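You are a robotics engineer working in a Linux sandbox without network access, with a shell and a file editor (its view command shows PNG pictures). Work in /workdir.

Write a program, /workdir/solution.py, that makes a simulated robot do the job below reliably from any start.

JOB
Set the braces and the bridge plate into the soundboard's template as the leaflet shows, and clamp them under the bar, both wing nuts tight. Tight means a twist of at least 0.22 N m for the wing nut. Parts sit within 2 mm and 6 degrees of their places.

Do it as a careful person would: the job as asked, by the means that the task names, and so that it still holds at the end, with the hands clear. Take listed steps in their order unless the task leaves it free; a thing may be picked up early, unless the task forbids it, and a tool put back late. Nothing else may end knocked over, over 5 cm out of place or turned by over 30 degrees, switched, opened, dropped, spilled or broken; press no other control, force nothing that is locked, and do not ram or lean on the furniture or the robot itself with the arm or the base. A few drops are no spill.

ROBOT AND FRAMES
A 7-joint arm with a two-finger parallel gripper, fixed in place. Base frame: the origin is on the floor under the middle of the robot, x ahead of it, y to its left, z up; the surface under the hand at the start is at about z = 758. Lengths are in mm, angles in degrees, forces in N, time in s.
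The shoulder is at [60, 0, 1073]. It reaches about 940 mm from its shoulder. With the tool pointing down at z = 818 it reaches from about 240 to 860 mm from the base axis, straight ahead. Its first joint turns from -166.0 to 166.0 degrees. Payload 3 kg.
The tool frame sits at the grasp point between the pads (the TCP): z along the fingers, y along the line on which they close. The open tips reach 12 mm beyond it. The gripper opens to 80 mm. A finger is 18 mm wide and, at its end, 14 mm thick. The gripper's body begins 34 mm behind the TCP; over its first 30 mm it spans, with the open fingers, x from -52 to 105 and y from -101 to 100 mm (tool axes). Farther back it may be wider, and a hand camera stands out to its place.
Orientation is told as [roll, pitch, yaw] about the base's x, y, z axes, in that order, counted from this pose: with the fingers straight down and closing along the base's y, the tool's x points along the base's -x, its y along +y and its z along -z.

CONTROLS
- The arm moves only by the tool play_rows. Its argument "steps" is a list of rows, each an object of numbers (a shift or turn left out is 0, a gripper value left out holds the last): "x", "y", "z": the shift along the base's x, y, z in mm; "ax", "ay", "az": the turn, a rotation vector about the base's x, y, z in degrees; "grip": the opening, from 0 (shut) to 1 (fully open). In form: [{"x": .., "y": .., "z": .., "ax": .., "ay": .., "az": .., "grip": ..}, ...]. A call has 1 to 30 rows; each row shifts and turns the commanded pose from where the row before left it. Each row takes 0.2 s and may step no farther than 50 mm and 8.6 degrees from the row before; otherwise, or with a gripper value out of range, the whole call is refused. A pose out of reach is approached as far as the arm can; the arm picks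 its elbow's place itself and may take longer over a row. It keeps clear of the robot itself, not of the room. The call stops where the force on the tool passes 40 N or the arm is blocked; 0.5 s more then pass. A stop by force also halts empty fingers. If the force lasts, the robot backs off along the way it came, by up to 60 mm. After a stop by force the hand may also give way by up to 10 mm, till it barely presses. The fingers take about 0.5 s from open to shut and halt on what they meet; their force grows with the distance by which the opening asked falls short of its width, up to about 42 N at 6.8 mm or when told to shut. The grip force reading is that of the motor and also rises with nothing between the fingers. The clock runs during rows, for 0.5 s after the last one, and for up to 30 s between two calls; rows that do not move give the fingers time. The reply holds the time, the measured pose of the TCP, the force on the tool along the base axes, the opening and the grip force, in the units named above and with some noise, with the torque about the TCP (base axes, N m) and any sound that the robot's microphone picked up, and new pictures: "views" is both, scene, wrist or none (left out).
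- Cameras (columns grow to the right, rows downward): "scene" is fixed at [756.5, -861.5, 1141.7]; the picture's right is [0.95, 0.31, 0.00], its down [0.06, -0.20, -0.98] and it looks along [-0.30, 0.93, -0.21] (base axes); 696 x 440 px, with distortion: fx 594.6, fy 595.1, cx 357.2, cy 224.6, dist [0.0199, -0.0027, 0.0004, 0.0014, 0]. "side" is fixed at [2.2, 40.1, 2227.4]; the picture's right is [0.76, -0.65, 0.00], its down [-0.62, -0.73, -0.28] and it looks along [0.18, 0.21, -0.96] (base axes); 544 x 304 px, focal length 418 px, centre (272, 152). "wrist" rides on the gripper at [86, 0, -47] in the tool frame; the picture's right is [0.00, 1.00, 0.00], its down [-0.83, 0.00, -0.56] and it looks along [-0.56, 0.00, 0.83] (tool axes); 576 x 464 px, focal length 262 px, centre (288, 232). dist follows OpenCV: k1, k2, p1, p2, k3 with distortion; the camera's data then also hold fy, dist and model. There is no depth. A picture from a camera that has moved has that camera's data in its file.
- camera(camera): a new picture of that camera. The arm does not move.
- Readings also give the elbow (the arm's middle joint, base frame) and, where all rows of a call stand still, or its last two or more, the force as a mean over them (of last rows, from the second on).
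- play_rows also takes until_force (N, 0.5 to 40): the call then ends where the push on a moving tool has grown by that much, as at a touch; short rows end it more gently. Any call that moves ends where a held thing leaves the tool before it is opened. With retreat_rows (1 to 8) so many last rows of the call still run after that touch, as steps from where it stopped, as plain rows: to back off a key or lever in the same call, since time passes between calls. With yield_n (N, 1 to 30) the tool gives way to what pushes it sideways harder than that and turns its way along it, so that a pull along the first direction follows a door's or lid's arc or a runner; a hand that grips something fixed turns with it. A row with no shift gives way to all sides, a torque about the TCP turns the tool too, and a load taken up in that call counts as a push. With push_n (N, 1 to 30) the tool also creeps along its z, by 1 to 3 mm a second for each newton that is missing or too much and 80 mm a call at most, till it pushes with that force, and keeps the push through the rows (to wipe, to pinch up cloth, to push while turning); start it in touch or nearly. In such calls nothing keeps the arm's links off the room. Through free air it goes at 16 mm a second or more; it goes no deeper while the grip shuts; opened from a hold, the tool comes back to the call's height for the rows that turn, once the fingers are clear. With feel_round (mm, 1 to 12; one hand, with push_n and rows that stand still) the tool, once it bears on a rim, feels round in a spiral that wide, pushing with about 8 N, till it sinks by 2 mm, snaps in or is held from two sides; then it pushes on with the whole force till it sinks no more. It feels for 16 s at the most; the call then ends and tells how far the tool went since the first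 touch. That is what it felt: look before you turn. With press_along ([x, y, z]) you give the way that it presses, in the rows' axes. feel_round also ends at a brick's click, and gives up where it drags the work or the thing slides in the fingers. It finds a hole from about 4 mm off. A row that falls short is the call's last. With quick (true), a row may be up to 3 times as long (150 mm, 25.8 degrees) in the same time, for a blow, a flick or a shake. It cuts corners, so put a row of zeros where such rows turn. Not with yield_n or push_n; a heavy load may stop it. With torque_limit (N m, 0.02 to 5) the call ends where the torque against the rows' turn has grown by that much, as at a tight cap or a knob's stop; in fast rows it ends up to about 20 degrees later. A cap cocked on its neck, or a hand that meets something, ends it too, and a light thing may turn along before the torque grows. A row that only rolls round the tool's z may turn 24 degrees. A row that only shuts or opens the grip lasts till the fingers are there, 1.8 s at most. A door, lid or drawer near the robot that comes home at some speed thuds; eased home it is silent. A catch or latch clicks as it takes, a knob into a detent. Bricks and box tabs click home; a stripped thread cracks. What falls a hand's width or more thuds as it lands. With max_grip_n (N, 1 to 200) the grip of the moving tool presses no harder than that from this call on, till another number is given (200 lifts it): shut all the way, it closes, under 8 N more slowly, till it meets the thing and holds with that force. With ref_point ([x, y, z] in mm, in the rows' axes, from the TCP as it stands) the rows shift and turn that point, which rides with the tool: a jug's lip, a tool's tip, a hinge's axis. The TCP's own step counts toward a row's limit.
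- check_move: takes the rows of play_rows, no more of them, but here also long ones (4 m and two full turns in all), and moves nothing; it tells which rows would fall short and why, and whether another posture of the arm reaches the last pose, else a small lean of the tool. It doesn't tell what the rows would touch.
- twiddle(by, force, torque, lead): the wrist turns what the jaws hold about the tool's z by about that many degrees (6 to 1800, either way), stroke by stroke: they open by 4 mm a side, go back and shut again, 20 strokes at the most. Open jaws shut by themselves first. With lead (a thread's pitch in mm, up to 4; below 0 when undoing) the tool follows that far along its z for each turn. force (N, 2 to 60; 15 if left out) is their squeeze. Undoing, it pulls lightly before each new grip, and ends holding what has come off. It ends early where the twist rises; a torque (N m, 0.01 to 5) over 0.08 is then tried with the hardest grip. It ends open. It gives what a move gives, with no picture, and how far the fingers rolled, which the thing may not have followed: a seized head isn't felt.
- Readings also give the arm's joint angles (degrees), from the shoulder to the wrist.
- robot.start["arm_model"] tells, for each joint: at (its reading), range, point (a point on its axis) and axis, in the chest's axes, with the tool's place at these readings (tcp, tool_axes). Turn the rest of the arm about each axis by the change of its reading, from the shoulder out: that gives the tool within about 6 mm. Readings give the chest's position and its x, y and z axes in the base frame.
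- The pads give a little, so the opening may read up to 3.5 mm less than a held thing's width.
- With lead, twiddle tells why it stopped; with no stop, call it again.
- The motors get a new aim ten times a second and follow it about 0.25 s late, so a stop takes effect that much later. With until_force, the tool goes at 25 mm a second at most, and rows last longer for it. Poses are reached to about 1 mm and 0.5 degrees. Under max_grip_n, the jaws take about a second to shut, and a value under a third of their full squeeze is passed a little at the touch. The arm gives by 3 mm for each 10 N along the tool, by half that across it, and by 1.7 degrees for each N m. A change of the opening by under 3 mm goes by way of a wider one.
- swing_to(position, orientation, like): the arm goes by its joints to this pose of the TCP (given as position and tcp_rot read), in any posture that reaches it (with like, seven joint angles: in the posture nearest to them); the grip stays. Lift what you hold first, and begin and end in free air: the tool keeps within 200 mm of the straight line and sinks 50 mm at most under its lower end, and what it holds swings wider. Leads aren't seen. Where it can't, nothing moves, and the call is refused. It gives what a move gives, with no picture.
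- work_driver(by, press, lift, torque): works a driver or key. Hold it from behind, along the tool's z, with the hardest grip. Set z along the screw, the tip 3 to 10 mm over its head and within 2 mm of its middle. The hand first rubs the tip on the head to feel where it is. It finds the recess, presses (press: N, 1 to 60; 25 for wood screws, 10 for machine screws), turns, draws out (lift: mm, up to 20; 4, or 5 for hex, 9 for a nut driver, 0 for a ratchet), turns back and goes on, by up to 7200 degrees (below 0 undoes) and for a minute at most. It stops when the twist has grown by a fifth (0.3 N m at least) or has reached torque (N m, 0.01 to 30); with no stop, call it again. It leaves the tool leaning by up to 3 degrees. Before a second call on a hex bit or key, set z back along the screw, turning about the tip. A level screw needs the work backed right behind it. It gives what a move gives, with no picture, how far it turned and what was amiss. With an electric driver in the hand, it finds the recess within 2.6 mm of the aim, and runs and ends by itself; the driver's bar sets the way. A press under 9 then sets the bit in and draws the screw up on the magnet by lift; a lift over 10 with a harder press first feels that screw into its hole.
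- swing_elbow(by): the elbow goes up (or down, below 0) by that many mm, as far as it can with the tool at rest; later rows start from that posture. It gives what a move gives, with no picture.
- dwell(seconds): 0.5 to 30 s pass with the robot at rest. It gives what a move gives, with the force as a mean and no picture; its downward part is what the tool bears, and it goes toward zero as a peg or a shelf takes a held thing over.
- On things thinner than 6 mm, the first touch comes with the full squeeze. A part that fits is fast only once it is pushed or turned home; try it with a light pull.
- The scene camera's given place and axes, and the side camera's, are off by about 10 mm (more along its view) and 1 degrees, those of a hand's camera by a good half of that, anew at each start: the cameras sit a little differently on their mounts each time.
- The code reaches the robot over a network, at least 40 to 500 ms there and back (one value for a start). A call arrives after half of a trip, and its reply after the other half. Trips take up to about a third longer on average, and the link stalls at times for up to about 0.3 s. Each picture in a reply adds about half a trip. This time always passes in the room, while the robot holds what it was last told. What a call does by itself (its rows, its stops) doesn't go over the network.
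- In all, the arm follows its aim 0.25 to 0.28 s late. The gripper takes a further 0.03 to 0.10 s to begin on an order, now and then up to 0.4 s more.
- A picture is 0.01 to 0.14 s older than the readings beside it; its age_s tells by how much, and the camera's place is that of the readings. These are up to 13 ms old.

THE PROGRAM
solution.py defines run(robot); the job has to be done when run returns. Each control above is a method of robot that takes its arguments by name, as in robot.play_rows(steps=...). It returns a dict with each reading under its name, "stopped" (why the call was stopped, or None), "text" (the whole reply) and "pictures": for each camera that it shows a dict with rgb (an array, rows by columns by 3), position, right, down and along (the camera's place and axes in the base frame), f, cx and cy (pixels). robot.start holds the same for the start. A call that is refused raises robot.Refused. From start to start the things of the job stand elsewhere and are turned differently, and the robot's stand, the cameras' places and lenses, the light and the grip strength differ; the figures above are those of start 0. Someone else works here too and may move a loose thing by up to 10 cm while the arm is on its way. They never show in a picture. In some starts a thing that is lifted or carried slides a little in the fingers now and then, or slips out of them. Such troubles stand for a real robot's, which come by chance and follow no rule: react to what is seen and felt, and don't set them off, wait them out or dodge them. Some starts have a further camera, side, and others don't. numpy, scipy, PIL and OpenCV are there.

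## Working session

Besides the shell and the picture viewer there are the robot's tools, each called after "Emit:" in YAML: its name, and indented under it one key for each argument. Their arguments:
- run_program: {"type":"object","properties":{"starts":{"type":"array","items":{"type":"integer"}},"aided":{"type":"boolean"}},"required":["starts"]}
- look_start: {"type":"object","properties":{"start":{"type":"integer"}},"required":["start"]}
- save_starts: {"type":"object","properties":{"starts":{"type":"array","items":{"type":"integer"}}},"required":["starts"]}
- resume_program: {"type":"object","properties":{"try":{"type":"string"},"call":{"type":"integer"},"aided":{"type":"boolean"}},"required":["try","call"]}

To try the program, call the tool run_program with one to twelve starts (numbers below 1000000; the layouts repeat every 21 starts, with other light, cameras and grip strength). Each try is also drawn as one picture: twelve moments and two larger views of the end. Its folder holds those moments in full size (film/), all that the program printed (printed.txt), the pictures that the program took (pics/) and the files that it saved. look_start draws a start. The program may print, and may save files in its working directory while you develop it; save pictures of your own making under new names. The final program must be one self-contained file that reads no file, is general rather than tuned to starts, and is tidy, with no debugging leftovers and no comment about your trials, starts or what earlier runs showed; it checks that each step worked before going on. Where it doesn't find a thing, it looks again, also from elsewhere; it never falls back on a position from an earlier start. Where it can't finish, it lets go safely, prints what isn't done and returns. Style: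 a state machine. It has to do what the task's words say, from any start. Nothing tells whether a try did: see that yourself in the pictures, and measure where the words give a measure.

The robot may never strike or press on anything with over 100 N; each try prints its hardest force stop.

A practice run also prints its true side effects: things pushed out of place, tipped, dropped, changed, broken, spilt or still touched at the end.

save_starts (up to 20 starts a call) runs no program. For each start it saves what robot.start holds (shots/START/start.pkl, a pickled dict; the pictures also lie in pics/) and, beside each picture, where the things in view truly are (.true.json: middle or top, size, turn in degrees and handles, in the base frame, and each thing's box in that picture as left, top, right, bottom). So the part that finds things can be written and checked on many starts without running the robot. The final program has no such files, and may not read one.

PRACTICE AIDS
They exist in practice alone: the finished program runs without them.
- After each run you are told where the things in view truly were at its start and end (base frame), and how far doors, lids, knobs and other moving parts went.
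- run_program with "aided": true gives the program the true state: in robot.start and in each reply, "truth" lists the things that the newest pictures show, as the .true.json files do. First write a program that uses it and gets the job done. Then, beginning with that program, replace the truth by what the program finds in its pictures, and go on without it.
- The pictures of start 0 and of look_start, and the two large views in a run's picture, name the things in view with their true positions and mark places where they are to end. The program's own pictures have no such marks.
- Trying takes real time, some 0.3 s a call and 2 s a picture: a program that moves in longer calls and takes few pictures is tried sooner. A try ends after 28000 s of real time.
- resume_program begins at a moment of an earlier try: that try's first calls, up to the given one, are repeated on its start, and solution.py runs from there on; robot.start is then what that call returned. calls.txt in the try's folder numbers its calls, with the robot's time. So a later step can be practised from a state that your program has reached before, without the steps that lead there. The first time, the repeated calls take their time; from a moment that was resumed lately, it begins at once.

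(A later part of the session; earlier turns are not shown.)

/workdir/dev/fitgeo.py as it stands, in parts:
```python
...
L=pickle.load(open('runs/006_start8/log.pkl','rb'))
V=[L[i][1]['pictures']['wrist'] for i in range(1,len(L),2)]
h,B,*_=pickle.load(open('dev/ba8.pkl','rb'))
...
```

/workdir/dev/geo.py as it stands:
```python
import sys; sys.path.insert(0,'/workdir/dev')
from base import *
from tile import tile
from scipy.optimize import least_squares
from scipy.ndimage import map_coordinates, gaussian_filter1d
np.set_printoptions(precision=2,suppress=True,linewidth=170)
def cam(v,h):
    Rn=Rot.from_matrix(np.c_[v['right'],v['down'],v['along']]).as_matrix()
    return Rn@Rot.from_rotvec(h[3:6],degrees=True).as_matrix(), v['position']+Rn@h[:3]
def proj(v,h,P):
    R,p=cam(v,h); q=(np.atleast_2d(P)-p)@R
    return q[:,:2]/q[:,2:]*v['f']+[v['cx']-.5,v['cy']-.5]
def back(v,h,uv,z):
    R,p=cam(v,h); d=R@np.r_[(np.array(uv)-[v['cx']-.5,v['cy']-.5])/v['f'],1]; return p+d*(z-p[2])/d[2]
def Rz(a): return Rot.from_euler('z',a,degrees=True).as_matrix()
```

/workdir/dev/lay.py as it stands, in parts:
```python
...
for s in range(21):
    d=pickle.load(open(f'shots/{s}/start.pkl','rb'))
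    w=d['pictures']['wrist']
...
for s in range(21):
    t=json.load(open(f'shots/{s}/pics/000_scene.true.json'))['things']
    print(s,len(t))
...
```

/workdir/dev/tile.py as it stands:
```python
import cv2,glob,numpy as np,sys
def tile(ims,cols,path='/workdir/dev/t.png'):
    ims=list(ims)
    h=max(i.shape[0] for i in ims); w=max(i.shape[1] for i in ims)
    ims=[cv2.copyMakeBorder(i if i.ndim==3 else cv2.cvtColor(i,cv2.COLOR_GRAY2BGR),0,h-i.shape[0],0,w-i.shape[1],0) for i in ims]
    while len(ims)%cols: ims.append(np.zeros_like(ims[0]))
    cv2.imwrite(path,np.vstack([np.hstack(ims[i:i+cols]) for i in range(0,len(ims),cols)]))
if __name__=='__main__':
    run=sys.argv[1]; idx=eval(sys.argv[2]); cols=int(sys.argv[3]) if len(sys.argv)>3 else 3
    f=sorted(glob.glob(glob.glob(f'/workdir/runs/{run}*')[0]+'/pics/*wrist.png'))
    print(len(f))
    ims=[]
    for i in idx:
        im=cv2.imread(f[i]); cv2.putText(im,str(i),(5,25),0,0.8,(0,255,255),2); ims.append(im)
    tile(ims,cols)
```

View /workdir/dev/t.png

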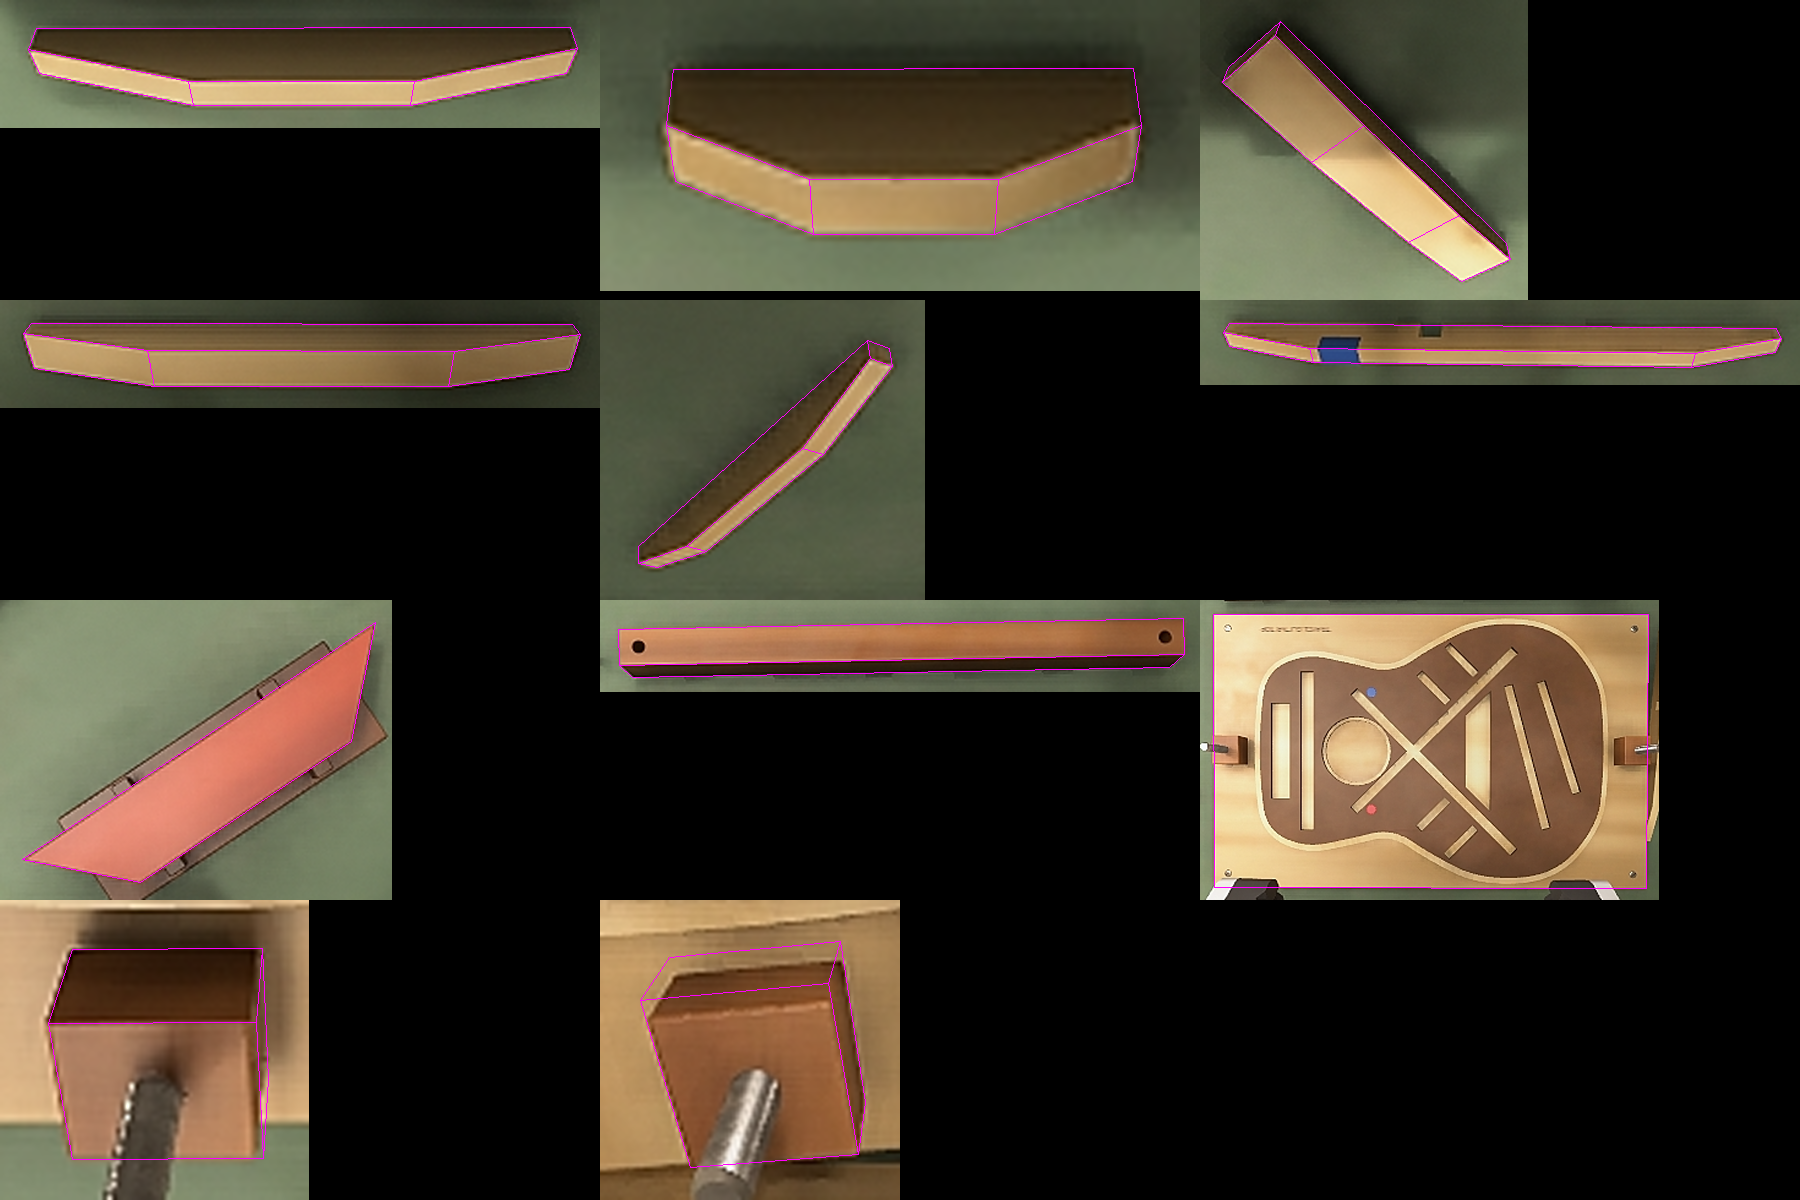

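```bash
cd /workdir; cat > dev/a.py <<'E'
from fitgeo import *
L7=pickle.load(open('runs/007_start8/log.pkl','rb')); V7=[l[1]['pictures']['wrist'] for l in L7]
def rect(v,O,X,Y,xr,yr,sc,grid=5):
    gx,gy=np.meshgrid(np.arange(*xr,1/sc),np.arange(yr[1],yr[0],-1/sc))
    W=np.array(O)+gx[...,None]*X+gy[...,None]*Y
    uv=proj(v,h,W.reshape(-1,3)).reshape(*gx.shape,2).astype('f4')
    im=cv2.remap(v['rgb'][:,:,::-1],uv[...,0],uv[...,1],cv2.INTER_CUBIC); im=(255*(im/255)**.7).astype('u1')
    for x in range(-(-xr[0]//grid)*grid,xr[1],grid):
        for y in range(-(-yr[0]//grid)*grid,yr[1],grid):
            cv2.circle(im,(int((x-xr[0])*sc),int((yr[1]-y)*sc)),1,(255,255,0),-1)
        if x%(2*grid)==0: cv2.putText(im,str(x),(int((x-xr[0])*sc)-10,12),0,.4,(0,255,255),1)
    for y in range(-(-yr[0]//(2*grid))*2*grid,yr[1],2*grid): cv2.putText(im,str(y),(0,int((yr[1]-y)*sc)+4),0,.4,(0,255,255),1)
    return im
X,Y,Z=Rz(B[3]).T
ims=[rect(V[10],B[:3]*[1,1,0]+202*X,Y,Z,(-30,30),(775,825),8), rect(V[9],B[:3]*[1,1,0]-202*X,Y,Z,(-30,30),(775,825),8),
 rect(V[2],B[:3]*[1,1,0]+202*X,Y,Z,(-30,30),(775,825),8)]
X,Y,Z=Rz(-43.86).T; ims.append(rect(V[18],[233.28,322.36,758],X,Y,(170,230),(-25,25),8))
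X,Y,Z=Rz(124).T; ims.append(rect(V[18],[418,139,750],X,Y,(-25,25),(-20,20),10)); ims.append(rect(V[17],[418,139,740],X,Z,(-25,25),(-10,30),10))
X,Y,Z=Rz(39.5).T; ims.append(rect(V[19],np.array([135.49,646.85,740])-4*Y,X,Z,(15,85),(-15,30),7))
X,Y,Z=Rz(40).T; ims.append(rect(V[20],[172,613,756],-X,-Y,(15,85),(-20,20),7))
X,Y,Z=Rz(34).T; ims.append(rect(V[11],np.array([609.35,260.46,740])-18*X,Y,Z,(-60,10),(-15,30),7))
tile(ims,3)
E
python3 dev/a.py
```

```text
(no output)
```

View /workdir/dev/t.png

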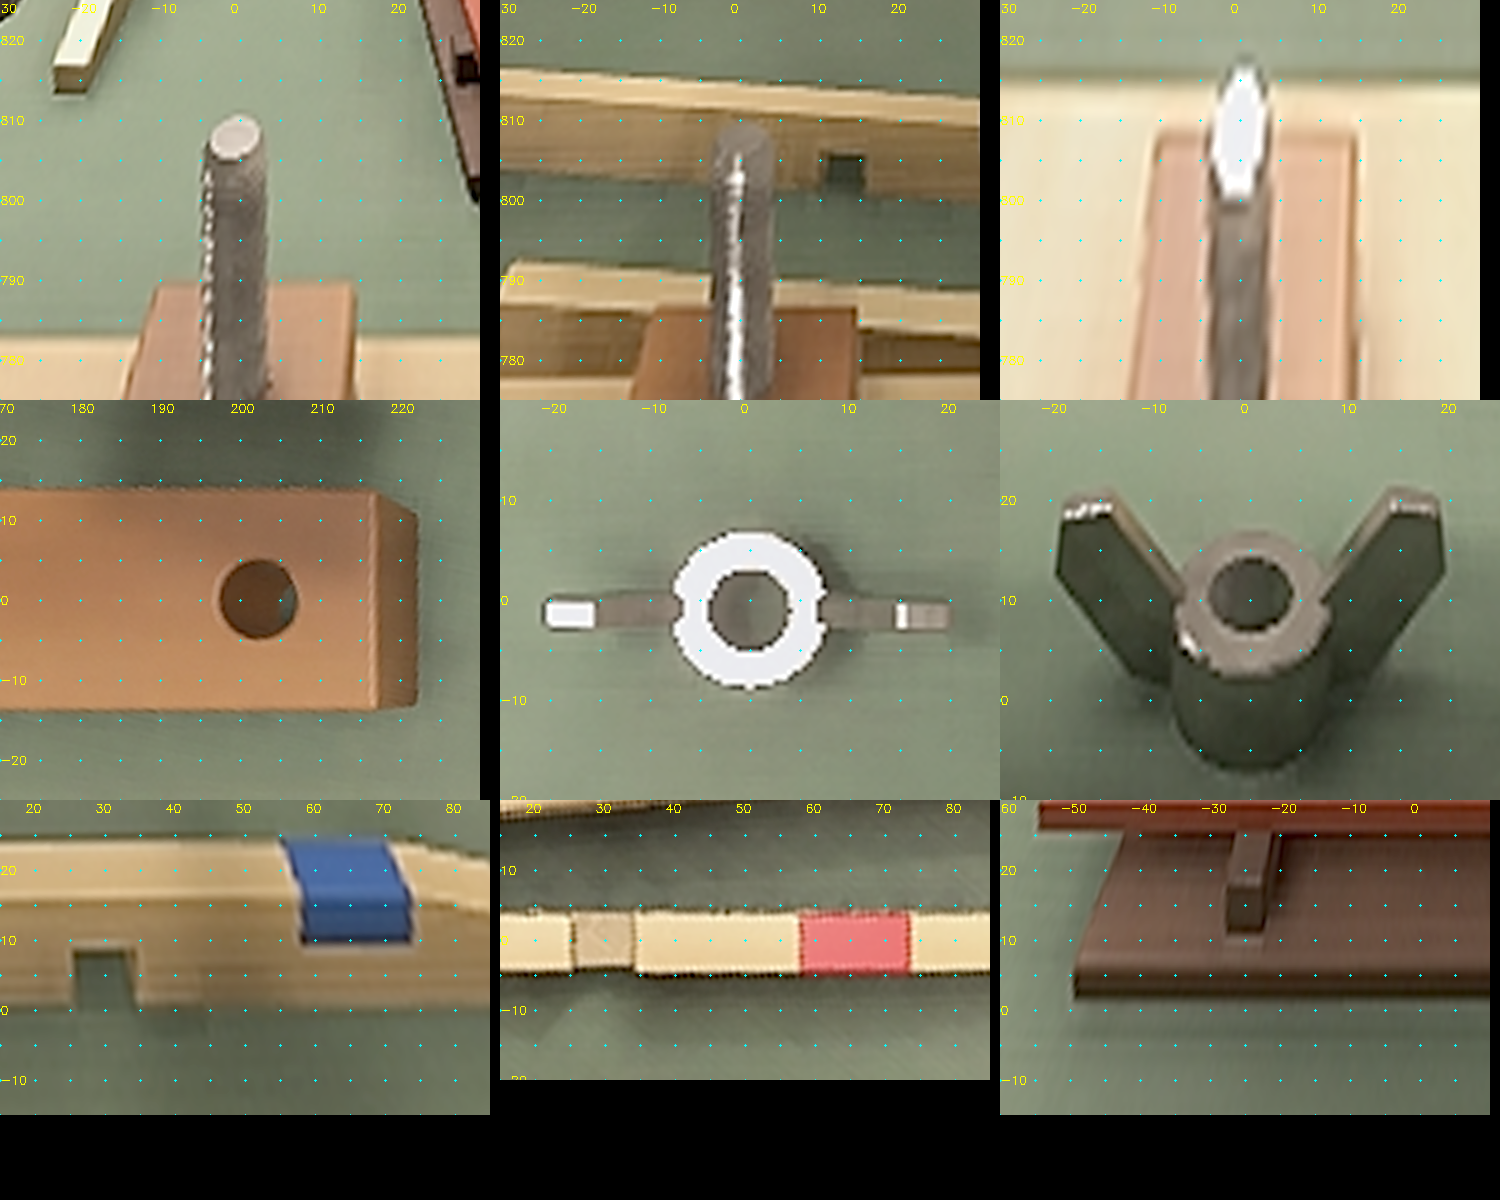

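```bash
cd /workdir
cat > dev/a.py <<'E'
from geo import *
def blobs(v,z):
    rgb=v['rgb'].astype('f4')+8; r,g,b=rgb.transpose(2,0,1); out=[]
    for m in ((r>1.9*g)&(r>1.7*b)&(r>110),(b>1.15*r)&(b>1.12*g)):
        n,l,st,c=cv2.connectedComponentsWithStats(m.astype('u1'))
        out.append([back(v,np.zeros(6),c[i],z) for i in range(1,n) if 1<=st[i,4]<200])
    return out
ims=[];BP={}
for s in range(21):
    d=pickle.load(open(f'shots/{s}/start.pkl','rb')); T=json.load(open(f'shots/{s}/pics/000_scene.true.json'))['things']
    v=d['pictures']['wrist']; R,Bl=blobs(v,764.5); c=[(abs(np.linalg.norm(a-b)-119),a,b) for a in R for b in Bl]
    c=[x for x in c if x[0]<9]
    if not c: print(s,'none'); continue
    _,a,b=min(c,key=lambda x:x[0]); Y=(a-b)/np.linalg.norm(a-b); X=np.array([Y[1],-Y[0],0]); O=(a+b)/2-60*X; yaw=np.degrees(np.arctan2(X[1],X[0])); BP[s]=(O,yaw)
    print(s,O,round(yaw,1),'base in board',(-O)@np.c_[X,Y])
    gx,gy=np.meshgrid(np.arange(-700,700,2.2),np.arange(500,-320,-2.2)); W=O*[1,1,0]+[0,0,740]+gx[...,None]*X+gy[...,None]*Y
    w=d['pictures']['side']; uv=proj(w,np.zeros(6),W.reshape(-1,3)).reshape(*gx.shape,2).astype('f4'); im=cv2.remap(w['rgb'][:,:,::-1],uv[...,0],uv[...,1],1)
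    for t in T:
        q=(np.array(t['centre'])-O)@np.c_[X,Y]; bx=cv2.boxPoints((((q[0]+700)/2.2,(500-q[1])/2.2),(t['size'][0]/2.2,t['size'][1]/2.2),-(t['yaw']-yaw)))
        cv2.polylines(im,[bx.astype('i4')],True,(255,0,255),1)
    cv2.polylines(im,[cv2.boxPoints(((700/2.2,500/2.2),(450/2.2,284/2.2),0)).astype('i4')],True,(0,255,255),1)
    cv2.putText(im,str(s),(5,25),0,0.8,(0,255,255),2); ims.append(im)
tile(ims[:15],3)
ims=[]
for s,box in ((3,(160,0,380,130)),(5,(220,0,440,150)),(6,(280,0,500,110)),(7,(260,30,480,180))):
    im=pickle.load(open(f'shots/{s}/start.pkl','rb'))['pictures']['scene']['rgb'][box[1]:box[3],box[0]:box[2],::-1]
    ims.append(cv2.resize(im,None,fx=2,fy=2,interpolation=cv2.INTER_CUBIC))
tile(ims,4,'dev/t2.png')
E
python3 dev/a.py
```

```text
0 [279.43 458.62 764.5 ] -45.2 base in board [ 128.69 -521.4 ]
1 [436.79 383.46 764.5 ] -44.7 base in board [ -40.93 -579.79]
2 [627.06 164.87 764.5 ] -90.0 base in board [ 164.5  -627.16]
3 [419.66 452.91 764.5 ] -45.5 base in board [  28.65 -616.79]
4 [402.28 484.23 764.5 ] -45.0 base in board [  57.98 -626.85]
5 [520.15 124.8  764.5 ] -89.9 base in board [ 123.55 -520.44]
6 [ 458.88 -341.77  764.5 ] -134.8 base in board [  81.16 -566.39]
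7 [486.75 444.84 764.5 ] -45.0 base in board [ -29.97 -658.71]
8 [352.61 456.67 764.5 ] -45.2 base in board [  75.49 -572.  ]
9 [426.59 303.39 764.5 ] -44.6 base in board [ -90.83 -515.54]
10 [430.22 381.81 764.5 ] -45.2 base in board [ -31.86 -574.33]
11 [624.79  64.91 764.5 ] -90.4 base in board [  68.83 -624.37]
12 [388.72 417.87 764.5 ] -45.0 base in board [  20.79 -570.34]
13 none
14 [432.08 523.   764.5 ] -45.5 base in board [  69.7  -674.81]
15 [288.65 451.5  764.5 ] -45.1 base in board [ 115.87 -523.21]
16 none
17 [391.38 494.58 764.5 ] -44.4 base in board [  66.21 -627.22]
18 [573.17 113.22 764.5 ] -90.3 base in board [ 115.76 -572.67]
19 [451.85 418.63 764.5 ] -45.0 base in board [ -23.45 -615.53]
20 none
```

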